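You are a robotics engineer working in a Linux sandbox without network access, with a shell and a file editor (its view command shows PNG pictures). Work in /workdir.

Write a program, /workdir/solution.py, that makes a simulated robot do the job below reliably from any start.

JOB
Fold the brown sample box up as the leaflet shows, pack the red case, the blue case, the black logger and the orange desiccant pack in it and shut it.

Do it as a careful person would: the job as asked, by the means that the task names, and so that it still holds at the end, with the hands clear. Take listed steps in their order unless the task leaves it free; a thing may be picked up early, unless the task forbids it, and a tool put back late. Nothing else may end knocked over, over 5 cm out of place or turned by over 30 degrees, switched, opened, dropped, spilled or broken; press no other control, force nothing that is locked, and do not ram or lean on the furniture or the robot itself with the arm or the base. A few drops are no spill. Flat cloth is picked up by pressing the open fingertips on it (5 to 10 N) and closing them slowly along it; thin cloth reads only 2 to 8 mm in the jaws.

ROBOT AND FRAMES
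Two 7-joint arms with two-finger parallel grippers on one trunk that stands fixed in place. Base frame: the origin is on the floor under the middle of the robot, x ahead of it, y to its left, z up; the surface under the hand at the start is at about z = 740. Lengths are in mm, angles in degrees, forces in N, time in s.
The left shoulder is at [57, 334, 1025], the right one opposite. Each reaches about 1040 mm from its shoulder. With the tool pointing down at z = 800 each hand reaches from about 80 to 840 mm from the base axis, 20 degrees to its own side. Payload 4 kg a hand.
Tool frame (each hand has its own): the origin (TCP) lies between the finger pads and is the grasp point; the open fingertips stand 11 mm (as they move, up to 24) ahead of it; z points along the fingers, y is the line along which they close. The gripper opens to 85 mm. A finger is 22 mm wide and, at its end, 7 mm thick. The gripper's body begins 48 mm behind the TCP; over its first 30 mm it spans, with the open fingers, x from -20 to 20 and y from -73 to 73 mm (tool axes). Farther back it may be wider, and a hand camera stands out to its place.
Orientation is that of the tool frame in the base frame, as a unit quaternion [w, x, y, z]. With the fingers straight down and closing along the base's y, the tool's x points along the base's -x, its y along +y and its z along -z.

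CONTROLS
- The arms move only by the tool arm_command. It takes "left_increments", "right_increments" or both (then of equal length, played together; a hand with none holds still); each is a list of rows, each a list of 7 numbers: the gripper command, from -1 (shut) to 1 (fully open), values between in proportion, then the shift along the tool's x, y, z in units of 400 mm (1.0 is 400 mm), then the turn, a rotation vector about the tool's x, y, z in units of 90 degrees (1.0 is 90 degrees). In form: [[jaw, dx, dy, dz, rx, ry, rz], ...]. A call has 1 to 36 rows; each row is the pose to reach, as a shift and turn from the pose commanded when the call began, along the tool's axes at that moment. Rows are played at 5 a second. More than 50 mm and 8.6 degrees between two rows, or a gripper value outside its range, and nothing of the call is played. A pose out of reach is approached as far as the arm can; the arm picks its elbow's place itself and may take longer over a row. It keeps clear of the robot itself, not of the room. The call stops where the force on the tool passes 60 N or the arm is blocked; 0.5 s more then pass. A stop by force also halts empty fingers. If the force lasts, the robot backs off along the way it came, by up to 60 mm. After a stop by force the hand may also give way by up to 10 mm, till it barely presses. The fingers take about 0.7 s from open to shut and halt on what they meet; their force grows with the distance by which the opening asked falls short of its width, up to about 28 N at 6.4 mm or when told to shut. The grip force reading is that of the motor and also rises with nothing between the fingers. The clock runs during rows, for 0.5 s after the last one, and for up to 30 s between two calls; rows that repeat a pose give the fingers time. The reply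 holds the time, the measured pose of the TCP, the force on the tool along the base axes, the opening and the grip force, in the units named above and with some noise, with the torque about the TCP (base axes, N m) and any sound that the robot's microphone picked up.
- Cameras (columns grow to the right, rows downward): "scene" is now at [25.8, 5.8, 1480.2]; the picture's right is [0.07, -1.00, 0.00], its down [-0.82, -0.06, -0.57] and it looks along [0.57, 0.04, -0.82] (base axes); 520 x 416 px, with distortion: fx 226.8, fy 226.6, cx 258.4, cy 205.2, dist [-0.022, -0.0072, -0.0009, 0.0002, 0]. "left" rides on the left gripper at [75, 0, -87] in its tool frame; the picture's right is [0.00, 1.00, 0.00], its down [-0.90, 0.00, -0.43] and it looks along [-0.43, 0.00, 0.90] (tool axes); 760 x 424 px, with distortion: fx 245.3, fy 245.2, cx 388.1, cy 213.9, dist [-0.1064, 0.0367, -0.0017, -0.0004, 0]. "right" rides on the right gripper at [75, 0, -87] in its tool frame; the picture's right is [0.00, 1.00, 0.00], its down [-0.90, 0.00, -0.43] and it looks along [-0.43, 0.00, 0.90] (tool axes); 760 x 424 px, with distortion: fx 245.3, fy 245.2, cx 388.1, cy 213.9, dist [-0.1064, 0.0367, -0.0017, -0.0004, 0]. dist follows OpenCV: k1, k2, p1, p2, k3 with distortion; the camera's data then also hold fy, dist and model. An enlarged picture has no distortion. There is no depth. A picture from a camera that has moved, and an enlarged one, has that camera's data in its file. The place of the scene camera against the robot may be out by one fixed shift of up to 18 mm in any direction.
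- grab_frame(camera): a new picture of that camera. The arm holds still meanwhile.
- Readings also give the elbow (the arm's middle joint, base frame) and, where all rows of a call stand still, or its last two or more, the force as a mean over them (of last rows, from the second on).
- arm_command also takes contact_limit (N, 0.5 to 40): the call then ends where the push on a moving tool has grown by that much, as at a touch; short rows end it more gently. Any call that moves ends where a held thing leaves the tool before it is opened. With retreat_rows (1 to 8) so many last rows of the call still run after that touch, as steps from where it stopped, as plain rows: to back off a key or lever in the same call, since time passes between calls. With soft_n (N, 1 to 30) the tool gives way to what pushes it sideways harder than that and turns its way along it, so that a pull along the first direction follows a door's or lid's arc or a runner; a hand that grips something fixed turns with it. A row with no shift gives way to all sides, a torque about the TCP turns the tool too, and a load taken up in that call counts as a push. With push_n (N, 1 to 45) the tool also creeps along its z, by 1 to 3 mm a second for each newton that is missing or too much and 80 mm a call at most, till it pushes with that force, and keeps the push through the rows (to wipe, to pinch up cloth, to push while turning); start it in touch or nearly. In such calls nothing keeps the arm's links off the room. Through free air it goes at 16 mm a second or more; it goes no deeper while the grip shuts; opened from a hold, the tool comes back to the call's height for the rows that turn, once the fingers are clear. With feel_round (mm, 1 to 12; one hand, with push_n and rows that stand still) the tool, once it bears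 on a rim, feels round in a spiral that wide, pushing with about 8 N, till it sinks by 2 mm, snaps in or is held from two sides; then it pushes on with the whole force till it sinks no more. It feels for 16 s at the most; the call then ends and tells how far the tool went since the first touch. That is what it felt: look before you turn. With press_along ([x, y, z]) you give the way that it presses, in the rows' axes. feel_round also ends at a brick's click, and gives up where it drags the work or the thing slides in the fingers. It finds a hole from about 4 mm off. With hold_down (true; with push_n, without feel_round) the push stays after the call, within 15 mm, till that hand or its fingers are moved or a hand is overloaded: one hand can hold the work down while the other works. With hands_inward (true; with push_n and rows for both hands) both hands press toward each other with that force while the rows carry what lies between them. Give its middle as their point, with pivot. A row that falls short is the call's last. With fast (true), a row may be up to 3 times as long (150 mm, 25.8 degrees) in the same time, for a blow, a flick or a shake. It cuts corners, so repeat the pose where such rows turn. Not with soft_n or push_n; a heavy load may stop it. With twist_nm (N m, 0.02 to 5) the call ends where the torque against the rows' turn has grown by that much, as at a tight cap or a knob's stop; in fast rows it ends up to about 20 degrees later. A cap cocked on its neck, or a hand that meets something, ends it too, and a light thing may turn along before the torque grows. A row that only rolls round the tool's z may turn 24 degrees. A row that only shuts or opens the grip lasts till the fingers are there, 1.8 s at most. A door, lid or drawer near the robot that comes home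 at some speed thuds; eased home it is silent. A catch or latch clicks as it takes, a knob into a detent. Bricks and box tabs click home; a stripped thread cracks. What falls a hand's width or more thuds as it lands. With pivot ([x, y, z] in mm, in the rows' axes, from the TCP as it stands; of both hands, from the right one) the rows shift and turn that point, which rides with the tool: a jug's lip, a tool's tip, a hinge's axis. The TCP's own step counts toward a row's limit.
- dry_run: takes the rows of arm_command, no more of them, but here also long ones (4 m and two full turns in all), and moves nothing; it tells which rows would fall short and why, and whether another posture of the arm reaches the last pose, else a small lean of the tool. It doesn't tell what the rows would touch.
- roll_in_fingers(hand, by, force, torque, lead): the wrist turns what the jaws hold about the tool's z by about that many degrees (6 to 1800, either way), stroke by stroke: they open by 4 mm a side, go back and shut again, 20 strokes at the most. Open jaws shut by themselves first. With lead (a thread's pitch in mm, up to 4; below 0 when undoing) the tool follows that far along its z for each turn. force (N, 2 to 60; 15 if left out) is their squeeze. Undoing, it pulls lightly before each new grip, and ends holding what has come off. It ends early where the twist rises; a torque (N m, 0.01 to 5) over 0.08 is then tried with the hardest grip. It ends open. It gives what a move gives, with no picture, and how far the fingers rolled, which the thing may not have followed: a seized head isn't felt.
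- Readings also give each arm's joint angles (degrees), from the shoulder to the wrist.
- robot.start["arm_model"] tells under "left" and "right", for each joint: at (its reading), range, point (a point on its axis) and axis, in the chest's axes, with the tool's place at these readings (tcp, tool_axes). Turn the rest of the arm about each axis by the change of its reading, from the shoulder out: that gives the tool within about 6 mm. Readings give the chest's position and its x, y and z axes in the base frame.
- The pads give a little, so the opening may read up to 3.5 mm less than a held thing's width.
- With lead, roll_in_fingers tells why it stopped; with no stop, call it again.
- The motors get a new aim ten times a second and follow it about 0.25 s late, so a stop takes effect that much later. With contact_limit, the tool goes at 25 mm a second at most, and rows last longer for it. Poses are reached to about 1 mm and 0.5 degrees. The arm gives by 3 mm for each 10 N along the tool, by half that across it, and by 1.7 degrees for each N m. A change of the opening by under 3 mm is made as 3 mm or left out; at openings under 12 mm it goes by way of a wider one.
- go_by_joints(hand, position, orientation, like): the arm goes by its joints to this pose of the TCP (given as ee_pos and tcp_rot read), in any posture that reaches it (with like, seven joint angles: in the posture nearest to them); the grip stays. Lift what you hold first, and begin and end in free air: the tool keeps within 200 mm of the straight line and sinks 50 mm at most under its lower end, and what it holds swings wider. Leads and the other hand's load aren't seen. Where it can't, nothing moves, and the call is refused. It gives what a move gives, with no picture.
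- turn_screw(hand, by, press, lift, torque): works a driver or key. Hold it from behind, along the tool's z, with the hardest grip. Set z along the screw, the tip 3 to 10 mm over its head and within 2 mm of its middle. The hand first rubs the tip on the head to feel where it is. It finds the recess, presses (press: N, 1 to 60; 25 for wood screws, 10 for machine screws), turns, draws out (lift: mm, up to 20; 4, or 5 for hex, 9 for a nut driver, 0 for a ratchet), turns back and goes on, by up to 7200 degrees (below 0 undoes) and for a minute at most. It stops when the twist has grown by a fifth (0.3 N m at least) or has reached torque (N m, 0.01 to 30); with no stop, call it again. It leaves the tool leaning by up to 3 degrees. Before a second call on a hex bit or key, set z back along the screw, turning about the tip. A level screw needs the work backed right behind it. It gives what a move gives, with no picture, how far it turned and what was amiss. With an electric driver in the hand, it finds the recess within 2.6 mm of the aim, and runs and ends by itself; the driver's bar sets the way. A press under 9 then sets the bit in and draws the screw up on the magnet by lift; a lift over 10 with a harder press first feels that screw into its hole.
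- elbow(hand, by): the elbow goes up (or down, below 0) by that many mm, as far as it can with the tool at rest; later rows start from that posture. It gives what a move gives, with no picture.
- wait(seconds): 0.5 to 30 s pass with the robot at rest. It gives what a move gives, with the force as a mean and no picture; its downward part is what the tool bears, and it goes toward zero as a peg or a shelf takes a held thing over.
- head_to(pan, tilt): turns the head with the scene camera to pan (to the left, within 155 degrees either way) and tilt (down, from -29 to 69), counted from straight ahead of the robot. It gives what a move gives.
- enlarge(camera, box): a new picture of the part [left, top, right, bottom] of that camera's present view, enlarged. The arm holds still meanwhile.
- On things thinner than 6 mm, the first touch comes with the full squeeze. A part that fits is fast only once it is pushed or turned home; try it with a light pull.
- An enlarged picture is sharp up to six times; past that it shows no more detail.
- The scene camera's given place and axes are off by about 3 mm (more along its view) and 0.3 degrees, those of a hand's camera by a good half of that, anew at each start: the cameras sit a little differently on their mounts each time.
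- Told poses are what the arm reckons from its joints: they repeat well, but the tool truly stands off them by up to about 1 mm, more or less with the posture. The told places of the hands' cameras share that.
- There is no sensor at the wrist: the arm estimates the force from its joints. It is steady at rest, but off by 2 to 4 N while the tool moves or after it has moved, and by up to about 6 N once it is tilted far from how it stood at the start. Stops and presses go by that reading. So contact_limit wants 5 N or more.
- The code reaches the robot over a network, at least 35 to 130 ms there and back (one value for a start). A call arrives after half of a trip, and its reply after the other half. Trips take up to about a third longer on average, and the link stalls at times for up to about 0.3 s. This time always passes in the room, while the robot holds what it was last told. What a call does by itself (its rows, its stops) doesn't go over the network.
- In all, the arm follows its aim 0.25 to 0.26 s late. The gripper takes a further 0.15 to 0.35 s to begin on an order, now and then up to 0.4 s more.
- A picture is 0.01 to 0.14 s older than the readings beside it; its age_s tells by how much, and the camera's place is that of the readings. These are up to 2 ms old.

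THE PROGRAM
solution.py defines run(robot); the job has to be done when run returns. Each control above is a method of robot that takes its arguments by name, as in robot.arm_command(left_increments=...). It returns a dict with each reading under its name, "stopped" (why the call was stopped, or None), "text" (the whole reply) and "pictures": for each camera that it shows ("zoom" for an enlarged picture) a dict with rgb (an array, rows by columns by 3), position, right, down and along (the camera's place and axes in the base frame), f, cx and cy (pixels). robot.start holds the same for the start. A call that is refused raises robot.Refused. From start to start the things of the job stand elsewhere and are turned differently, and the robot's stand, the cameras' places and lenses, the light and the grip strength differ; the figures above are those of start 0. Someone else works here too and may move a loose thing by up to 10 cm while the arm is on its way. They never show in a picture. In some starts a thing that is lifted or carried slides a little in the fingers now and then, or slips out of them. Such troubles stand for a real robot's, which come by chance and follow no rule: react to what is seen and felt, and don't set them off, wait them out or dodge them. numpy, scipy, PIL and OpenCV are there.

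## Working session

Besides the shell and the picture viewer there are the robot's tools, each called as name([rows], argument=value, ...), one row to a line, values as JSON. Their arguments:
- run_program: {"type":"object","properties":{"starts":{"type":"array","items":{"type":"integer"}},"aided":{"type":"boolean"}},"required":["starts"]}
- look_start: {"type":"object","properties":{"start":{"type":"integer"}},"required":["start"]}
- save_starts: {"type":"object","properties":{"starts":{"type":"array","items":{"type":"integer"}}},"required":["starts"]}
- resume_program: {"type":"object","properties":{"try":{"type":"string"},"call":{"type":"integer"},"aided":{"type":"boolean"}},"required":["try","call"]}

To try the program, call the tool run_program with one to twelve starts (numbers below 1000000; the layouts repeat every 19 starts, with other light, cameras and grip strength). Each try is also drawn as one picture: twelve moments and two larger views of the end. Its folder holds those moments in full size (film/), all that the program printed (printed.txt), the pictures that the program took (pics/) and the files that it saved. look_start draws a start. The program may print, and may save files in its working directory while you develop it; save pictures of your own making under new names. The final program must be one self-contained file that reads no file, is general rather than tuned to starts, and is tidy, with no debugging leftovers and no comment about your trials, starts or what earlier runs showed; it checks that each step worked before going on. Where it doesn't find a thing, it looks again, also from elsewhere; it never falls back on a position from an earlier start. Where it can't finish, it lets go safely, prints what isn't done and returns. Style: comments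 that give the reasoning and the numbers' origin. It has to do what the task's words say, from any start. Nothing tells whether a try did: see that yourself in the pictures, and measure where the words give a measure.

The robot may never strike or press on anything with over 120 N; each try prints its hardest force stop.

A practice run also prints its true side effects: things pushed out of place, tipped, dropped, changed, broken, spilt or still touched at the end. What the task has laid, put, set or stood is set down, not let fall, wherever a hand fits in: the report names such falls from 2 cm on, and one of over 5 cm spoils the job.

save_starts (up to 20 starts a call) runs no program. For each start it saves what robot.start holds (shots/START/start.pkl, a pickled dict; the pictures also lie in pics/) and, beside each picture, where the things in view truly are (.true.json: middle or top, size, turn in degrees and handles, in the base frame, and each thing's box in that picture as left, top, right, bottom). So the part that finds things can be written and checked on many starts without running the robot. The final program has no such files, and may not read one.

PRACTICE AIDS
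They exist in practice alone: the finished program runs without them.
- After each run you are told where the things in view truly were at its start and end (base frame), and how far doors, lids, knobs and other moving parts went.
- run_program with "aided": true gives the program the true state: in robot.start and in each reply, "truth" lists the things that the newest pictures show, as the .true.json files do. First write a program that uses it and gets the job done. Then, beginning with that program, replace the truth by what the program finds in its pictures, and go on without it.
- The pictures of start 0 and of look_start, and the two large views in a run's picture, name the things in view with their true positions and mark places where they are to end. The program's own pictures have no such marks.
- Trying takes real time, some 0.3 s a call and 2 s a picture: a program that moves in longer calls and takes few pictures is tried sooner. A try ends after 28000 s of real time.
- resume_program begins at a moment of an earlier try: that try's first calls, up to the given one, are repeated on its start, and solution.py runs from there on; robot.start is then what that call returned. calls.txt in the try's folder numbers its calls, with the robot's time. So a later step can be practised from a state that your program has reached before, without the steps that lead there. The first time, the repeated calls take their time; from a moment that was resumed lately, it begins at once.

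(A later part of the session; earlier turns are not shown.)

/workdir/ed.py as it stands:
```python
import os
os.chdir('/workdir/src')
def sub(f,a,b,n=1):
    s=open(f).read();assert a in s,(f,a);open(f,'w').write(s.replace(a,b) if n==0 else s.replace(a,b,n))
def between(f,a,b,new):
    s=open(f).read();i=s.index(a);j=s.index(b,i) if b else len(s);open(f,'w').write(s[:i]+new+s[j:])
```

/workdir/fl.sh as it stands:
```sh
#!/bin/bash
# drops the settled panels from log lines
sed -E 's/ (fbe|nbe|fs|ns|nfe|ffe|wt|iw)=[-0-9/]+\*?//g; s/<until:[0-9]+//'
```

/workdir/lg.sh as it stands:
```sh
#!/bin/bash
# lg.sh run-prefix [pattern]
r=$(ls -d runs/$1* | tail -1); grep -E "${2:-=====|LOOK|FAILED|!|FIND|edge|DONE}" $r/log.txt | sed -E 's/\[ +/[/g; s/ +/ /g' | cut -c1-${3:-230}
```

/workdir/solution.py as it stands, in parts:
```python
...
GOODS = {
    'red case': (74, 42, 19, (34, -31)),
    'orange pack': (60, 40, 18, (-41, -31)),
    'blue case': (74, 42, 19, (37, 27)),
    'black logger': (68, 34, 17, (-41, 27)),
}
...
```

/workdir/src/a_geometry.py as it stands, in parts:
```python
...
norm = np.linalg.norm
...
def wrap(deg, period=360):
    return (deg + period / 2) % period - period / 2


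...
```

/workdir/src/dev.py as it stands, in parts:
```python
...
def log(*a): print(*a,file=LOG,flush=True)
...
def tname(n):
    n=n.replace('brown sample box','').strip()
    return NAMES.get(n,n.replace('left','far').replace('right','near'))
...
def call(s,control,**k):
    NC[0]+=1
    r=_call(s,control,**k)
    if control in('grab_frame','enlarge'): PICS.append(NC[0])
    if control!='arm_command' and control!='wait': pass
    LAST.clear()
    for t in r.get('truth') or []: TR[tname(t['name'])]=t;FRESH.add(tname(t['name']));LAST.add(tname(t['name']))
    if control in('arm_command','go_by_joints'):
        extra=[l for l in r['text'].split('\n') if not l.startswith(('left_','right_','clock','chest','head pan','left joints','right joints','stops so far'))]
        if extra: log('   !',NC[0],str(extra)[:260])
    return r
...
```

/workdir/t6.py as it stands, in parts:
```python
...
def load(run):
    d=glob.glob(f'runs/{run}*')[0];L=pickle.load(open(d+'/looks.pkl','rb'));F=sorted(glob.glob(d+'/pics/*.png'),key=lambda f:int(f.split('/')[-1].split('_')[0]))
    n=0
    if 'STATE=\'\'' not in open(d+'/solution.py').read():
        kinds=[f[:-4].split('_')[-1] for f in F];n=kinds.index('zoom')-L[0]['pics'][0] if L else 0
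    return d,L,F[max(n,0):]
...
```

```bash
cd /workdir && python3 - <<'E'
from ed import *
sub('dev.py',"    for t in r.get('truth') or []: TR","""    for t in r.get('truth') or []:
        n=tname(t['name']);o=TR.get(n)
        if o and n in('leaflet','goods board',*GOODS) and (norm(np.subtract(o['centre'],t['centre']))>1.8 or abs(wrap(o['yaw']-t['yaw']))>1.5) and (JOB[0].carried or [0])[0]!=n: log('   MOVED',NC[0],n,o['centre'],o['yaw'],'->',t['centre'],t['yaw'],t['tilt'])
    for t in r.get('truth') or []: TR""")
E
cd /workdir; cat > t10.py <<'E'
import pickle,glob,sys
for r in sys.argv[1:]:
    L=pickle.load(open(glob.glob(f'runs/{r}*')[0]+'/looks.pkl','rb'));last={}
    for l in L:
        for k in ('leaflet','goods board'):
            t=l['truth'].get(k)
            if t and last.get(k)!=(t['centre'],t['yaw']): last[k]=(t['centre'],t['yaw']);print(r,l['call'],l['where'],k,last[k])
E
python3 t10.py 045_start6 045_start9; ./lg.sh 045_start6 '=====|!' 150; ./lg.sh 045_start9 'FIND|take|bear|lower|release|!' 170 | ./fl.sh | sed -E 's/\|.*//' | sed -n '/FIND/,$p' | tail -52
```

```text
045_start6 124 measure:1010<fold:1023 leaflet ([655.0, -294.0, 873.0], -89.0)
045_start6 362 release_lid:1207<run:1535 goods board ([580.0, 49.0, 743.0], 82.0)
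045_start9 391 pack:1395<until:995 goods board ([703.0, 121.0, 743.0], -109.0)
045_start9 440 pack:1395<until:995 goods board ([707.0, 129.0, 743.0], -106.0)
045_start9 468 pack:1395<until:995 goods board ([707.0, 130.0, 743.0], -105.0)
===== 0 find the blank call 0 t 0.0
===== 1 slide the blank into reach call 20 t 57.3
===== 2 fold the near side up call 37 t 74.1
===== 3 make room for the far side call 81 t 151.3
===== 4 fold the far side up call 101 t 170.4
===== 5 fold the far back ear in call 133 t 227.9
===== 6 fold the near back ear in call 141 t 250.3
===== 7 fold the far front ear in call 150 t 273.9
===== 8 fold the near front ear in call 167 t 305.5
===== 9 raise the front wall call 175 t 329.4
===== 10 roll the inner wall in and lock it call 202 t 388.4
 ! 217 ['heard: click, click', 'stopped in row 4 (left hand): the held thing left the tool; the commanded pose is now the measured one']
===== 11 slide the tray into reach call 230 t 437.6
===== 12 raise the back wall call 247 t 456.3
===== 13 fold the lid's flap call 302 t 538.8
===== 14 fold the lid's far wing call 310 t 559.8
===== 15 fold the lid's near wing call 332 t 607.4
===== 16 let the lid up call 353 t 652.1
===== 17 pack the goods call 362 t 667.0
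 ! 384 ["stopped in row 16 (left hand): the force on the tool changed by as much as was asked; the commanded pose now lies on the row's line, as far a
 ! 401 ["stopped in row 15 (left hand): the force on the tool changed by as much as was asked; the commanded pose now lies on the row's line, as far a
 ! 416 ["stopped in row 16 (left hand): the force on the tool changed by as much as was asked; the commanded pose now lies on the row's line, as far a
 ! 431 ["stopped in row 17 (left hand): the force on the tool changed by as much as was asked; the commanded pose now lies on the row's line, as far a
===== 18 shut the lid call 436 t 781.7
402 go:739<take:1325 L[256.7 277.2 37.5] e[-0.1 -0.1 0.3] F[0.1 -1. 0.8] w55 
403 take:1326<pack:1391 L[256.7 277. 7. ] e[-0.1 -0.3 -0.2] F[-1.4 -1.6 -0.3] w55 
404 take:1329<pack:1391 L[256.8 276.9 7.5] e[-0. -0.4 0.3] F[-1.2 -1.7 -0.2] w42 
405 bear:1338<pack:1394 L[256.5 277.7 67. ] e[-0.3 0.5 0.8] F[1.4 0.6 -0.9] w42 
407 bear:1338<pack:1396 L[37.1 27.2 66.2] e[0.1 0. -0. ] F[0.5 0.4 0.1] w42 
408 bear:1338<pack:1396 L[36.8 26.9 30.1] e[-0.2 -0.3 -0.1] F[0.5 0.3 -0.5] w42 
 ! 409 ["stopped in row 16 (left hand): the force on the tool changed by as much as was asked; the commanded pose now lies on the row's line, as far along as the tool got
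409 lower:1346<pack:1399 L[37.5 26.7 4.4] e[0.5 -0.5 0. ] F[-0.3 -0.3 0.7] w42 
410 release:1350<pack:1405 L[37.4 26.6 4.4] e[0.4 -0.6 0. ] F[-0.3 -0.8 0. ] w51 
411 release:1352<pack:1405 L[36.8 27.1 66.2] e[-0.2 0. 0.2] F[0.9 -1.1 0.1] w51 
414 FIND blue case [453.2 -121.6 0. ] true [453.0, -121.0, 752.0] 1.0 tilt 0
416 FIND black logger [737.1 108.6 72. ] true [737.0, 109.0, 754.0] -107.0 tilt 0
417 go:739<take:1325 L[325.2 251.6 34.5] e[-0.3 -0.1 0.2] F[0.8 -0.1 -0.3] w83 
418 take:1326<bring_near:1366 L[325.8 251.8 3.6] e[0.3 0.1 -0.7] F[1.4 2.1 -0.9] w83 
419 take:1329<bring_near:1366 L[325.9 251.8 7.9] e[0.4 0.1 3.6] F[2.6 3.1 6. ] w0 
420 take:1331<bring_near:1366 L[325.8 252. 7.7] e[0.4 0.3 3.4] F[1.7 1.1 0.8] w82 
432 FIND black logger None true [706.0, 117.0, 754.0] -111.0 tilt 0
433 FIND black logger [708.5 116.3 68. ] true [706.0, 117.0, 754.0] -111.0 tilt 0
435 FIND black logger [705.7 117.4 68. ] true [706.0, 117.0, 754.0] -111.0 tilt 0
436 go:739<take:1325 L[292.1 263. 38.3] e[-0.1 0.1 0.1] F[0.2 -0.8 -0.5] w48 
437 take:1326<pack:1391 L[292.3 263.3 8.3] e[0.1 0.4 0.1] F[0.2 0.7 1. ] w48 
438 take:1329<pack:1391 L[292.2 263.5 8.3] e[0. 0.6 0.1] F[0.3 0.8 1.3] w34 
439 bear:1338<pack:1394 L[292.1 262.7 67.2] e[-0.1 -0.2 0. ] F[1.7 -0.3 0. ] w34 
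441 bear:1338<pack:1396 L[-41. 26.4 67.6] e[0.1 -0.6 0.4] F[0.7 1.7 -0.3] w34 
442 bear:1338<pack:1396 L[-40.9 26.9 31.8] e[0.2 -0.1 0.6] F[0.1 -1.2 0. ] w34 
 ! 443 ["stopped in row 16 (left hand): the force on the tool changed by as much as was asked; the commanded pose now lies on the row's line, as far along as the tool got
443 lower:1346<pack:1399 L[-41. 26.6 5.6] e[0.1 -0.4 0. ] F[0.5 -0.3 0.3] w34 
444 release:1350<pack:1405 L[-41. 26.6 5.6] e[0.1 -0.4 0. ] F[0.8 -0.6 -0.2] w42 
445 release:1352<pack:1405 L[-41.7 27.5 66.4] e[-0.7 0.4 0.4] F[1. -1.3 -0.1] w42 
448 FIND black logger [375.1 -122.7 1. ] true [375.0, -122.0, 751.0] 1.0 tilt 0
450 FIND orange pack [814.6 98. 72. ] true [810.0, 98.0, 755.0] -108.0 tilt 0
451 go:739<take:1325 L[404.5 240.2 38.9] e[1.1 -0.1 3. ] F[-1.3 1.4 1.3] w74 
453 take:1326<bring_near:1366 L[402.1 240. 2.1] e[-1.1 -0.3 -3.8] F[0.3 0.3 0.4] w74 
454 take:1329<bring_near:1366 L[402.5 240.1 4.8] e[-0.7 -0.2 -1.1] F[0.6 1. 4.5] w60 
455 bear:1338<bring_near:1368 L[401.6 240.4 15. ] e[-1.6 0.1 -4.9] F[1. 1.9 -0.5] w60 
456 bear:1338<bring_near:1368 L[295.3 276.7 17.1] e[-1.3 0.3 -2.8] F[0.6 -0.2 -2.9] w60 
 ! 457 ["stopped in row 8 (left hand): the force on the tool changed by as much as was asked; the commanded pose now lies on the row's line, as far along as the tool got"
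457 lower:1346<bring_near:1369 L[296.1 276.6 5.2] e[-0.6 0.2 0. ] F[2.2 0.8 1.3] w60 
458 release:1350<bring_near:1370 L[296.1 276.6 5.2] e[-0.6 0.2 0. ] F[2.1 0.8 0.9] w69 
459 release:1352<bring_near:1370 L[295.5 276.4 67.3] e[-1.1 0.1 -0.1] F[0.4 0.2 -0.6] w69 
463 FIND orange pack [703.8 134.2 72. ] true [703.0, 134.0, 755.0] -108.0 tilt 0
464 go:739<take:1325 L[291.3 279. 37. ] e[0.1 0.6 -0.5] F[0.4 0.3 1.3] w54 
465 take:1326<pack:1391 L[291.2 278.9 7.6] e[0. 0.6 0.1] F[1. -0.6 1.8] w54 
466 take:1329<pack:1391 L[291.2 278.8 7.9] e[0. 0.5 0.4] F[0.8 -0.6 1.9] w40 
467 bear:1338<pack:1394 L[291. 278.4 66.5] e[-0.2 0. -0. ] F[1.3 0.4 -1.6] w40 
469 bear:1338<pack:1396 L[-40.4 -30.1 65.9] e[0.6 0.8 -0.6] F[0.6 -1.2 -0.4] w40 
470 bear:1338<pack:1396 L[-40.9 -31. 30.6] e[0.1 -0. 0.1] F[-0. -1.2 0.4] w40 
 ! 471 ["stopped in row 16 (left hand): the force on the tool changed by as much as was asked; the commanded pose now lies on the row's line, as far along as the tool got
471 lower:1346<pack:1399 L[-40.6 -30.7 4.5] e[0.4 0.3 0. ] F[-0.7 -0.1 1.1] w40 
472 release:1350<pack:1405 L[-40.6 -30.7 4.5] e[0.4 0.3 0. ] F[-0.6 -0.3 0.5] w49 
473 release:1352<pack:1405 L[-40.9 -30.4 66.8] e[0.1 0.6 0.8] F[0.9 -1.3 -1.2] w49 
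476 FIND orange pack [375.9 -180.2 0. ] true [376.0, -179.0, 752.0] 1.0 tilt 0
```

```bash
cd /workdir && ls && wc -l src/*.py && cat mk.py && cat lg.sh
```

```text
ed.py
exp.py
feas.py
fl.sh
lg.sh
lib.py
lib_v1.py
mk.py
mk.sh
out.sh
pics
rect.py
runs
sh2.py
sheet.py
shots
solution.py
src
start0
steps.py
steps_v1.py
t1.py
t10.py
t2.py
t3.py
t4.py
t5.py
t6.py
t7.py
t8.py
t9.py
tab.py
top.py
v
  153 src/a_geometry.py
  216 src/b_vision.py
   66 src/c_goods.py
  162 src/d_motion.py
   93 src/dev.py
  277 src/e_bench.py
  389 src/f_fold.py
  185 src/g_pack.py
 1541 total
# usage: mk.py [stop] [run-dir first]   builds the development solution.py
import sys,glob,pickle,zlib,base64
src=''.join(open(f).read() for f in sorted(glob.glob('src/[a-g]_*.py')))
a=sys.argv[1:];stop=int(a[0]) if a else 99;state='';first=0;call=0
if len(a)>1:
    d=glob.glob(f'runs/{a[1]}*')[0];first=int(a[2]);s=pickle.load(open(d+'/states.pkl','rb'))[first];call=int(a[3]) if len(a)>3 else s['call']
    state=base64.b64encode(zlib.compress(pickle.dumps(s))).decode();print('resume',d[5:],'call',call)
open('solution.py','w').write(src+f'STOP={stop};FIRST={first};RESUME_CALL={call};STATE={state!r};OVER={a[4] if len(a)>4 else {}}\n'+open('src/dev.py').read())
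compile(open('solution.py').read(),'s','exec')
#!/bin/bash
# lg.sh run-prefix [pattern]
r=$(ls -d runs/$1* | tail -1); grep -E "${2:-=====|LOOK|FAILED|!|FIND|edge|DONE}" $r/log.txt | sed -E 's/\[ +/[/g; s/ +/ /g' | cut -c1-${3:-230}
```

```bash
cd /workdir && cat src/a_geometry.py src/d_motion.py
```

```text
"""Fold the brown sample box, pack the four goods in it and shut it.

Lengths are in mm, angles in degrees, forces in N.  The box frame has its origin
on the table under the middle of the base; v points to the front wall (the
robot's left) and u away from the robot.
"""
import cv2
import numpy as np
from scipy.spatial.transform import Rotation

TABLE_Z = 740.0
HANDS = ('left', 'right')
SIDE = {'left': 1, 'right': -1}          # which way along v each hand's shoulder lies
OTHER = {'left': 'right', 'right': 'left'}
inv = np.linalg.inv
norm = np.linalg.norm


class Failed(Exception):
    """A step did not work and cannot be made good."""


def sin(deg):
    return np.sin(np.radians(deg))


def cos(deg):
    return np.cos(np.radians(deg))


def wrap(deg, period=360):
    return (deg + period / 2) % period - period / 2


def turn(axis, deg):
    axis = np.asarray(axis, float)
    return cv2.Rodrigues(axis * (np.radians(deg) / norm(axis)))[0]


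def frame(point=(0, 0, 0), axes=np.eye(3)):
    m = np.eye(4)
    m[:3, :3], m[:3, 3] = axes, point
    return m


def flat_frame(x, y, yaw, z=TABLE_Z):
    return frame((x, y, z), turn((0, 0, 1), yaw))


def carry(m, points):
    return np.asarray(points, float) @ m[:3, :3].T + m[:3, 3]


def rect(u0, u1, v0, v1):
    return [(u0, v0), (u1, v0), (u1, v1), (u0, v1)]


# ---------------------------------------------------------------- the blank
# Measured from rectified close-ups of the flat blank.  Each panel is
# (parent, a point on its crease, the way it lies from the crease, outline).
CARD = 3.0
PANELS = {
    'base': (None, None, None, rect(-91.5, 91.5, -81.5, 81.5)),
    'front wall': ('base', (0, 81.5), (0, 1), rect(-93, 93, 81.5, 129.5)),
    'wall top': ('front wall', (0, 129.5), (0, 1), rect(-89, 89, 129.5, 136.5)),
    'inner wall': ('wall top', (0, 136.5), (0, 1),
                   [(-89, 136.5), (89, 136.5), (86, 183.3), (-86, 183.3)]),
    'back wall': ('base', (0, -81.5), (0, -1), rect(-91.5, 91.5, -130, -81.5)),
    'lid': ('back wall', (0, -130), (0, -1), rect(-87.5, 87.5, -282.5, -130)),
    'flap': ('lid', (0, -282.5), (0, -1), [(-82, -282.5), (82, -282.5), (70, -322), (-70, -322)]),
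}
END = {-1: 'near', 1: 'far'}
for _s, _end in END.items():
    PANELS[f'{_end} side'] = ('base', (91.5 * _s, 0), (_s, 0), rect(91.5 * _s, 140 * _s, -78.3, 78.3))
    for _e, _name, _tip in ((1, 'front', 138.5), (-1, 'back', 133.5)):
        PANELS[f'{_end} {_name} ear'] = (
            f'{_end} side', (0, 78.3 * _e), (0, _e),
            [(u * _s, v * _e) for u, v in
             ((94.5, 78.3), (138, 78.3), (138, _tip - 19), (128, _tip), (94.5, _tip))])
    PANELS[f'{_end} wing'] = (
        'lid', (87.5 * _s, 0), (_s, 0),
        [(u * _s, v) for u, v in ((87.5, -276), (126.5, -261), (126.5, -180.5), (118, -163.7),
                                  (109, -149.4), (102, -142), (95.7, -138.6), (87.5, -136.5))])


def outline_samples(outline, step=7.0):
    """Points along an outline, each with the edge's direction and its outward normal."""
    corners = np.array(outline, float)
    rows = []
    for a, b in zip(corners, np.roll(corners, -1, 0)):
        length = norm(b - a)
        along = (b - a) / length
        out = np.array([along[1], -along[0]])
        out *= np.sign(out @ (a - corners.mean(0)))
        n = max(1, round(length / step))
        rows += [np.r_[a + (b - a) * (i + .5) / n, along, out] for i in range(n)]
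    return np.array(rows)


class Box:
    """Where the box stands and how far each crease is folded."""

    SAMPLES = {name: outline_samples(p[3]) for name, p in PANELS.items()}
    # The inner wall's two tabs (u 33 to 68) stand 3 mm proud of the modelled edge.
    _s = SAMPLES['inner wall']
    SAMPLES['inner wall'] = _s[(_s[:, 1] < 183) | (np.abs(np.abs(_s[:, 0]) - 50) > 21)]

    def __init__(self):
        self.values = dict.fromkeys(['x', 'y', 'yaw', *list(PANELS)[1:]], 0.0)
        self.lid_down = False      # lid pressed on the table: the tray tips up instead

    def __getitem__(self, key):
        return self.values[key]

    def __setitem__(self, key, value):
        self.values[key] = float(value)

    def frame(self):
        return flat_frame(self['x'], self['y'], self['yaw'])

    def panel_frames(self):
        """For each panel, the map from the flat blank's coordinates to the base frame."""
        frames = {'base': np.eye(4)}
        for name, (parent, crease, out, _) in PANELS.items():
            if parent:
                axes = turn((out[1], -out[0], 0), self[name])
                pivot = np.array([*crease, CARD / 2])
                frames[name] = frames[parent] @ frame(pivot - axes @ pivot, axes)
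        root = self.frame() @ (inv(frames['back wall']) if self.lid_down else np.eye(4))
        return {name: root @ m for name, m in frames.items()}

    def solids(self):
        """Each panel as a cloud of points on the rims of its two faces."""
        clouds = {}
        for name, m in self.panel_frames().items():
            rim = np.r_[PANELS[name][3], self.SAMPLES[name][::2, :2]]
            clouds[name] = carry(m, np.r_[np.c_[rim, 0 * rim[:, 0]], np.c_[rim, 0 * rim[:, 0] + CARD]])
        return clouds

    def edges(self):
        """Rim points on the lower face, the step to the upper face, and the rim's two directions."""
        parts = []
        for name, m in self.panel_frames().items():
            s = self.SAMPLES[name]
            parts.append([s[:, :2] @ m[:3, :2].T + m[:3, 3], np.tile(m[:3, 2] * CARD, (len(s), 1)),
                          s[:, 2:4] @ m[:3, :2].T, s[:, 4:6] @ m[:3, :2].T])
        return np.concatenate(parts, axis=1)


def hangs_on(name, crease):
    return name is not None and (name == crease or hangs_on(PANELS[name][0], crease))


# ---------------------------------------------------------------- the arms
SHOULDER = {hand: np.array([58, 334 * SIDE[hand], 1025]) for hand in HANDS}
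TIP = 24.0          # shut fingertips stand this far ahead of the TCP
WRIST = 334.0       # and this far ahead of the wrist's middle
# Spins run upward from here, so that a swing never meets the end of joint 7.
LEAST_SPIN = {'left': -50, 'right': -320}


def lean(along_u, along_v, spin):
    """Tool axes: fingers down, spun about the vertical, then the wrist leant over.

    At spin 0 the jaws close along v and the camera is on the robot's side.
    """
    tilt = np.hypot(along_u, along_v)
    over = turn((-along_v, along_u, 0), tilt) if tilt > 1e-9 else np.eye(3)
    return over @ turn((0, 0, 1), spin) @ np.diag([-1., 1, -1])


def lean_of(hand, axes):
    """The inverse of lean()."""
    up = -axes[:, 2]
    over = up[:2] / (norm(up[:2]) + 1e-12) * np.degrees(np.arccos(np.clip(up[2], -1, 1)))
    upright = lean(*over, 0).T @ axes
    spin = -np.degrees(np.arctan2(upright[1, 0], upright[0, 0]))
    return np.r_[over, (spin - LEAST_SPIN[hand]) % 360 + LEAST_SPIN[hand]]


def swing(hand, start, end):
    """Poses from one to another that spin the way round which the wrist allows."""
    a, b = lean_of(hand, start[:3, :3]), lean_of(hand, end[:3, :3])
    shares = np.linspace(0, 1, int(np.abs(b - a).max() / 30) + 2)[1:]
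    return [frame(start[:3, 3] + (end - start)[:3, 3] * s, lean(*(a + (b - a) * s))) for s in shares]


def tip_ahead(opening):
    """How far the fingertips stand ahead of the TCP; they swing on 57.5 mm links."""
    return TIP - 57.5 * (.995 - np.sqrt(1 - ((opening / 2 - 5.8) / 57.5) ** 2))


def raised(pose, height):
    """The pose, lifted if need be to this height of the TCP over the table."""
    return frame((*pose[:2, 3], max(pose[2, 3], TABLE_Z + height)), pose[:3, :3])


class Arms:
    """Plays paths of TCP poses, given in the base frame."""

    def __init__(self, robot):
        self.robot, self.state = robot, robot.start
        self.aim = {hand: self.pose(hand) for hand in HANDS}
        self.jaws = {hand: self.opening(hand) for hand in HANDS}

    def call(self, control, **arguments):
        try:
            reply = getattr(self.robot, control)(**arguments)
        except self.robot.Refused as refusal:
            raise Failed(f'{control} was refused: {refusal}') from None
        if 'left_ee_pos' in reply:
            self.state = reply
        return reply

    def pose(self, hand):
        w, x, y, z = self.state[hand + '_tcp_rot']
        return frame(self.state[hand + '_ee_pos'], Rotation.from_quat([x, y, z, w]).as_matrix())

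    def opening(self, hand):
        return self.state[hand + '_opening']

    def force(self, hand):
        return np.array(self.state[hand + '_wrist_force'])

    def wait(self, seconds):
        self.call('wait', seconds=seconds)

    def rows(self, hand, path, step):
        """The path cut into rows of at most `step` mm and 8 degrees."""
        rows = []
        for a, b in zip([self.aim[hand]] + path, path):
            twist = Rotation.from_matrix(a[:3, :3].T @ b[:3, :3]).as_rotvec()
            n = int(np.ceil(max(norm((b - a)[:3, 3]) / step, np.degrees(norm(twist)) / 8, 1) - 1e-6))
            rows += [frame(a[:3, 3] + (b - a)[:3, 3] * s, a[:3, :3] @ cv2.Rodrigues(twist * s)[0])
                     for s in np.linspace(0, 1, n + 1)[1:]]
        return rows

    def increments(self, hand, rows):
        """As many of the rows as one call takes, in the form that it takes them."""
        grip = float(np.clip(self.jaws[hand] / 42.5 - 1, -1, 1))
        increments = []
        for row in rows[:36]:
            change = inv(self.aim[hand]) @ row
            twist = Rotation.from_matrix(change[:3, :3]).as_rotvec(degrees=True)
            if norm(twist) > 165:        # beyond half a turn a rotation vector flips
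                break
            increments.append([grip, *(change[:3, 3] / 400).tolist(), *(twist / 90).tolist()])
        return increments

    def play(self, rows, **options):
        """One call, with rows for one hand or both.  Tells why it stopped, or None."""
        increments = {hand: self.increments(hand, rows[hand]) for hand in rows}
        reply = self.call('arm_command', **{hand + '_increments': increments[hand] for hand in rows}, **options)
        for hand in rows:
            self.aim[hand] = rows[hand][len(increments[hand]) - 1]
            if f'{hand} hand out of reach' in reply['text']:
                self.aim[hand] = self.pose(hand)
                reply['stopped'] = reply['stopped'] or 'out of reach'
            elif "on the row's line" in reply['text']:        # a touch; these are all made straight down
                self.aim[hand] = frame((0, 0, (self.pose(hand) - self.aim[hand])[2, 3])) @ self.aim[hand]
        if 'commanded pose is now the measured' in reply['text']:
            # This takes the push off a hand that stood still, too: it is given back at once.
            idle = {hand: [self.aim[hand]] * 2 for hand in HANDS
                    if hand not in rows and norm((self.aim[hand] - self.pose(hand))[:3, 3]) > 3}
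            self.aim = {hand: self.pose(hand) for hand in HANDS}
            if idle and 'passed its limit' not in str(reply['stopped']):
                self.play(idle)
        return reply['stopped']

    def move(self, hand, path, step=45, jaws=None, **options):
        """Moves one hand along a path.  With a contact_limit, tells whether it met something."""
        path = [path] if isinstance(path, np.ndarray) else list(path)
        if jaws is not None:
            self.jaws[hand] = jaws
        while path:
            path = self.rows(hand, path, step)
            n = len(self.increments(hand, path))
            played, path = path[:n], path[n:]
            stopped = self.play({hand: played}, **options)
            gaps = [norm((row - self.aim[hand])[:3, 3]) for row in played]
            if stopped and 'left the tool' in stopped:
                # Card coming free of the fingers also ends a call; go on from the nearest row.
                path = played[int(np.argmin(gaps)):] + path
            elif stopped and 'contact_limit' in options:
                return True
            elif stopped:
                raise Failed(f'the {hand} hand was stopped: {stopped}')
            elif not path and gaps[-1] > 12:
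                raise Failed(f'the {hand} hand cannot reach its aim')
        return False

    def settle(self, hand):
        """In free air, makes up for the arm's sag and for the rounding of the readings."""
        aim = self.aim[hand]
        miss = (self.pose(hand) - aim)[:3, 3]
        if 1.2 < norm(miss) < 15 and norm(self.force(hand)) < 6:
            self.aim[hand] = frame(miss) @ aim
            self.move(hand, aim)

    def grip(self, hand, jaws):
        self.move(hand, [self.aim[hand]] * 3, jaws=jaws)

    def rise(self, hand, height):
        """Straight up, to at least this height of the TCP over the table."""
        clear = raised(self.aim[hand], max(height, self.pose(hand)[2, 3] - TABLE_Z))
        if clear[2, 3] > self.aim[hand][2, 3] + 1:
            self.move(hand, clear)

    def by_joints(self, hand, pose, like):
        x, y, z, w = Rotation.from_matrix(pose[:3, :3]).as_quat().tolist()
        self.call('go_by_joints', hand=hand, position=pose[:3, 3].tolist(),
                  orientation=[w, x, y, z], like=like)
        self.aim[hand] = self.pose(hand)
```

```bash
cd /workdir && cat src/e_bench.py
```

```text
# ---------------------------------------------------------------- work at the table
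# With their hands here, the arms hide nothing of the work from the scene camera.
CLEAR = {'left': (400, 340, 1050), 'right': (360, -500, 1050)}


class Bench:
    """The robot at its table: looking for the box, moving about it, holding and sliding it."""

    def __init__(self, robot):
        self.arms = Arms(robot)
        self.box = Box()
        self.cameras = {'scene': Camera(12, .3), 'left': Camera(1.7, .17), 'right': Camera(1.7, .17)}
        self.overview = None        # the scene camera's whole picture
        self.room = None            # for each cell of GRID, mm to the nearest obstacle
        self.table_edge = None      # x of the table's near edge
        self.holder = None          # (hand, v) of the fingertip that pins the box down
        self.idle_force = None      # what that hand read just before it touched
        self.softness = None        # and how far it gave way, in mm for each N

    # Poses and readings in the box frame.

    def tip(self, point, axes, at=(0, 0, TIP)):
        """The TCP pose that puts the tool's point `at` on `point`."""
        return self.box.frame() @ frame(point, axes) @ frame(-np.array(at, float))

    def tip_now(self, hand, at=(0, 0, TIP)):
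        return carry(inv(self.box.frame()) @ self.arms.pose(hand), at)

    def force(self, hand):
        return self.arms.force(hand) @ self.box.frame()[:3, :3]

    def touch(self, point, normal, axes):
        """The pose in which the rim of the shut fingertips meets a surface at `point`."""
        normal = np.array(normal, float)
        return self.tip(point + normal * (np.abs(normal @ axes[:, :2]) @ (10, 6)), axes)

    # Looking.

    def view(self, camera):
        return View(self.arms.call('grab_frame', camera=camera)['pictures'][camera], self.cameras[camera])

    def zoom(self, points, margin):
        """An enlarged scene picture of these points."""
        pixels, depth = self.overview.project(points)
        margin = margin * self.overview.focal[0] / depth.mean()
        size = self.overview.shape[::-1]
        low = np.clip(pixels.min(0) - margin, 0, np.subtract(size, 40))
        high = np.clip(pixels.max(0) + margin, low + 40, size)
        reply = self.arms.call('enlarge', camera='scene', box=[int(v) for v in (*low, *high)])
        return View(reply['pictures']['zoom'], self.cameras['scene'])

    def zoom_box(self):
        return self.zoom(np.concatenate(list(self.box.solids().values())), 45)

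    def look(self, hands=HANDS, **expected):
        """Measures the box's place, and the creases named (name=expected angle) afresh."""
        box = self.box
        expected = {name.replace('_', ' '): angle for name, angle in expected.items()}
        box.values.update(expected)
        before = dict(box.values)
        views = [self.zoom_box()] + [self.view(hand) for hand in hands]
        for lost in range(3):
            if lost:
                # Someone has moved the box, or the arms hide it: search the whole table.
                if lost == 2:
                    self.clear_view()
                    views = views[:1]
                box.values.update(before)
                search_box(self.view('scene'), box, range(-45, 46, 5))
                views[0] = self.zoom_box()
            if read_box(views, box, expected):
                return
        raise Failed('the box cannot be made out')

    def clear_view(self):
        """The joint angles put the elbows up and leave joint 7 room for every later spin."""
        self.let_go()
        self.arms.by_joints('left', frame(CLEAR['left'], lean(0, 0, 270)), [0, 5, 0, 100, 0, 75, -90])
        self.arms.by_joints('right', frame(CLEAR['right'], lean(0, 0, -270)), [-30, 5, 0, 100, 0, 75, -60])

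    def survey(self):
        """Finds the blank, learns the cameras' errors from it and maps the free table."""
        self.clear_view()
        box = self.box
        for pan in (-8, -30, 15):
            self.arms.call('head_to', pan=pan, tilt=60)
            self.overview = self.view('scene')
            box['x'], box['y'] = 460, -120
            if search_box(self.overview, box, range(-180, 180, 5)) > 90000:     # the blank has 125000 mm2
                break
        else:
            raise Failed('the blank is not to be seen')
        for _ in range(3):
            if self.calibrate():
                break
            self.clear_view()
            search_box(self.view('scene'), box, range(-45, 46, 5))
        else:
            raise Failed("the blank's outline does not fit the pictures")
        self.map_table()

    def calibrate(self):
        """Each hand pictures its end of the blank twice, half a turn apart, so its errors cancel."""
        views = [self.zoom_box()]
        middle = carry(self.box.frame(), (0, -65, 0))
        for spin in (90, 270):
            for hand in HANDS:
                place = (max(middle[0], 420), middle[1] + SIDE[hand] * 160, TABLE_Z + 250)
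                self.go(hand, frame(place, lean(0, SIDE[hand] * 8, SIDE[hand] * spin)), 0)
            views += [self.view(hand) for hand in HANDS]
        return fit_box(views, self.box, cameras=self.cameras.values(), reach=30)

    def map_table(self):
        """Distances to the leaflet, the goods' board and all else that is neither table nor blank."""
        view = self.overview
        table = from_above(view, view.table) > .5
        free = np.uint8(table | (from_above(view, view.card) > .5))
        ahead = (GRID[0, :, 1] > -420) & (GRID[0, :, 1] < 20)
        first = np.argmax(cv2.erode(np.uint8(table), np.ones((3, 3)))[:, ahead], 0)
        edge = int(np.percentile(first, 20))       # the blank may hide much of the edge
        self.table_edge = GRID[edge, 0, 0]
        free[:edge + 3] = 1
        free = cv2.morphologyEx(free, cv2.MORPH_CLOSE, np.ones((3, 3)))
        parts = cv2.connectedComponents(free, connectivity=4)[1]
        self.room = cv2.distanceTransform(np.uint8(parts == parts[0, 0]), cv2.DIST_L2, 5) * CELL

    def room_at(self, x, y):
        row, col = (np.clip(np.int32(np.round((c - start) / CELL)), 0, n - 1)
                    for c, start, n in zip((x, y), GRID[0, 0], GRID.shape))
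        return self.room[row, col]

    # Moving about.

    def go(self, hand, pose, jaws=None, height=110, via=None):
        """Up, across and down to a pose; `via` is a v along which to pass the other hand."""
        self.arms.rise(hand, height)
        ends = [self.arms.aim[hand], raised(pose, height)]
        if via is not None:
            across = self.box.frame()[:3, 1]
            ends = [frame(m[:3, 3] + across * (via - carry(inv(self.box.frame()), m[:3, 3])[1]), m[:3, :3])
                    for m in ends]
        self.arms.move(hand, [ends[0], *swing(hand, *ends), raised(pose, height), pose], jaws=jaws)
        if norm(self.arms.force(hand)) > 14:
            raise Failed(f'the {hand} hand has met something')
        self.arms.settle(hand)

    def park(self, hand, v=230, height=130):
        """Out of the other hand's way, with the camera on the box."""
        self.go(hand, self.tip((0, SIDE[hand] * v, 190), lean(0, SIDE[hand] * 35, SIDE[hand] * 270)),
                height=height)

    def press(self, hand, pose, newtons):
        """From 15 mm above `pose`, down until the hand presses that hard (the arm gives 1 to 3 N/mm)."""
        self.arms.move(hand, frame((0, 0, 15)) @ pose)
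        self.idle_force = self.force(hand)
        depth = newtons / 3 - 5
        for _ in range(5):
            self.arms.move(hand, frame((0, 0, -depth)) @ pose, 6)
            felt = (self.force(hand) - self.idle_force)[2]
            self.softness = np.clip((self.arms.pose(hand) - self.arms.aim[hand])[2, 3] / max(felt, 3), .25, 1)
            if felt > newtons - 3:
                return
            depth += np.clip((newtons - felt) * self.softness, 2, 16)
        raise Failed('the fingertip finds nothing to press on')

    def hold(self, hand, v, tilt=20, height=110):
        """Pins the card at (0, v) with one fingertip, leaning away from the other hand.

        27 N at a friction of 0.33 on the table and 0.8 on the pad outlast a 14 N push.
        """
        axes = lean(0, SIDE[hand] * tilt, SIDE[hand] * 270)
        if self.holder and self.holder[0] == OTHER[hand]:
            self.park(OTHER[hand])
            self.holder = None
        for _ in range(4):
            if self.holder == (hand, v) and norm(self.tip_now(hand)[:2] - (0, v)) < 14:
                return
            self.holder = None
            self.go(hand, self.tip((0, v, 70), axes), 0, height)
            self.look([hand])
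            if norm(self.tip_now(hand)[:2] - (0, v)) < 14:
                self.press(hand, self.tip((0, v, 0), axes), 27)
                self.holder = hand, v
                self.look([hand])
        raise Failed('the box will not stay under the finger')

    def brace(self, against):
        """The holding finger leans 5 N into the push to come, so that it does not give way."""
        hand = self.holder[0]
        for _ in range(3):
            miss = np.r_[5 * np.array(against), -27] + self.force(hand) - self.idle_force
            if np.abs(miss).max() < 2.5:
                break
            shift = self.box.frame()[:3, :3] @ (miss * self.softness * (1, 1, .7)).clip(-10, 10)
            self.arms.move(hand, frame(shift) @ self.arms.aim[hand], 4)

    def let_go(self):
        for hand in HANDS:
            if self.arms.opening(hand) > 1.5:
                self.arms.grip(hand, min(85, self.arms.opening(hand) + 12))
            self.arms.rise(hand, 230)
        self.holder = None

    def awkwardness(self, work, x, y, yaw=0):
        """How ill a place of the box suits some work; 0 is easy, and up to about 3 will do.

        The arms work well with the wrist 285 to 700 mm from the shoulder and 160 mm or more
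        ahead of the trunk; the spots that the work sweeps need free table; and the base must
        lie on the table with 15 mm to spare.
        """
        def over(excess, unit):
            return (np.maximum(excess, 0) / unit) ** 2

        hand_poses, spots = work
        axes = turn((0, 0, 1), yaw)
        cost = over(self.table_edge + 107 - x, 4) + over(420 - x, 50) + over(abs(wrap(yaw)) - 2, 2)
        for hand, point, tilt in hand_poses:
            wrist = axes @ (point - WRIST * lean(*tilt, 0)[:, 2]) + (0, 0, TABLE_Z)
            dx, dy, dz = wrist - SHOULDER[hand]
            span = np.sqrt((x + dx) ** 2 + (y + dy) ** 2 + dz ** 2)
            cost = cost + over(285 - span, 10) + over(span - 700, 6)
            cost = cost + over(160 - x - wrist[0], 6) * (np.abs(y + wrist[1]) < 334)
        for u, v in spots:
            room = self.room_at(*(np.add(at, step) for at, step in zip((x, y), axes @ (u, v, 0))))
            cost = cost + over(14 - room, 5) + 30 * (room == 0)
        return cost

    def best_place(self, work):
        x, y = np.meshgrid(np.arange(300., 540, 4), np.arange(-330., -70, 4))
        cost = self.awkwardness(work, x, y)
        # Smoothing keeps the choice off the brink, as a slide ends some mm from its aim.
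        best = np.argmin(cv2.blur(cost, (5, 5)) + np.hypot(x - self.box['x'], y - self.box['y']) / 100)
        return x.flat[best], y.flat[best], cost.flat[best]

    def slide(self, work):
        """Slides the box to where the work is easiest, under one fingertip of each hand.

        A pad grips the card little better than the card does the table.  So the fingers stand
        as far apart as they can, to have leverage, and go a fifth farther than the box should.
        """
        box = self.box
        x, y, least = self.best_place(work)
        places = {'left': (0, 158 if box['front wall'] < 15 else 30, 0), 'right': (0, -300, 0)}
        axes = {hand: lean(0, SIDE[hand] * 18, SIDE[hand] * 270) for hand in HANDS}

        def finger(hand, at, z=0):
            return frame(carry(at, places[hand]) + (0, 0, z), axes[hand]) @ frame((0, 0, -TIP))

        for slack in (1, 1, 1.5, 2, 3, 5, 8):
            start = np.array([box['x'], box['y'], wrap(box['yaw'])])
            if self.awkwardness(work, *start) < least + slack:
                return
            if self.holder:
                self.arms.rise(self.holder[0], 110)
                self.holder = None
            for hand in reversed(HANDS):
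                self.go(hand, finger(hand, box.frame(), 70), 0)
            self.look()
            if any(norm(self.tip_now(hand)[:2] - places[hand][:2]) > 14 for hand in HANDS):
                continue
            for hand in HANDS:
                self.press(hand, finger(hand, box.frame()), 12)
            start = np.array([box['x'], box['y'], wrap(box['yaw'])])
            way = (x, y, 0) - start
            depths = {hand: (self.arms.aim[hand] - finger(hand, box.frame()))[2, 3] for hand in HANDS}
            route = np.linspace(start, start + way * 1.2, min(36, int(norm(way * (1, 1, 4)) / 6) + 3))
            self.arms.play({hand: [finger(hand, flat_frame(*p), depths[hand]) for p in route] for hand in HANDS})
            # The arms have given way by some mm under the drag: make that up.
            lag = {hand: (self.arms.aim[hand] - self.arms.pose(hand))[:2, 3] for hand in HANDS}
            self.arms.play({hand: [frame((*lag[hand].clip(-6, 6), 0)) @ self.arms.aim[hand]] * 2 for hand in HANDS})
            box['x'], box['y'], box['yaw'] = x, y, 0
            for hand in HANDS:
                self.arms.rise(hand, 130)
            self.look()
        raise Failed('the box cannot be slid into reach')
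```

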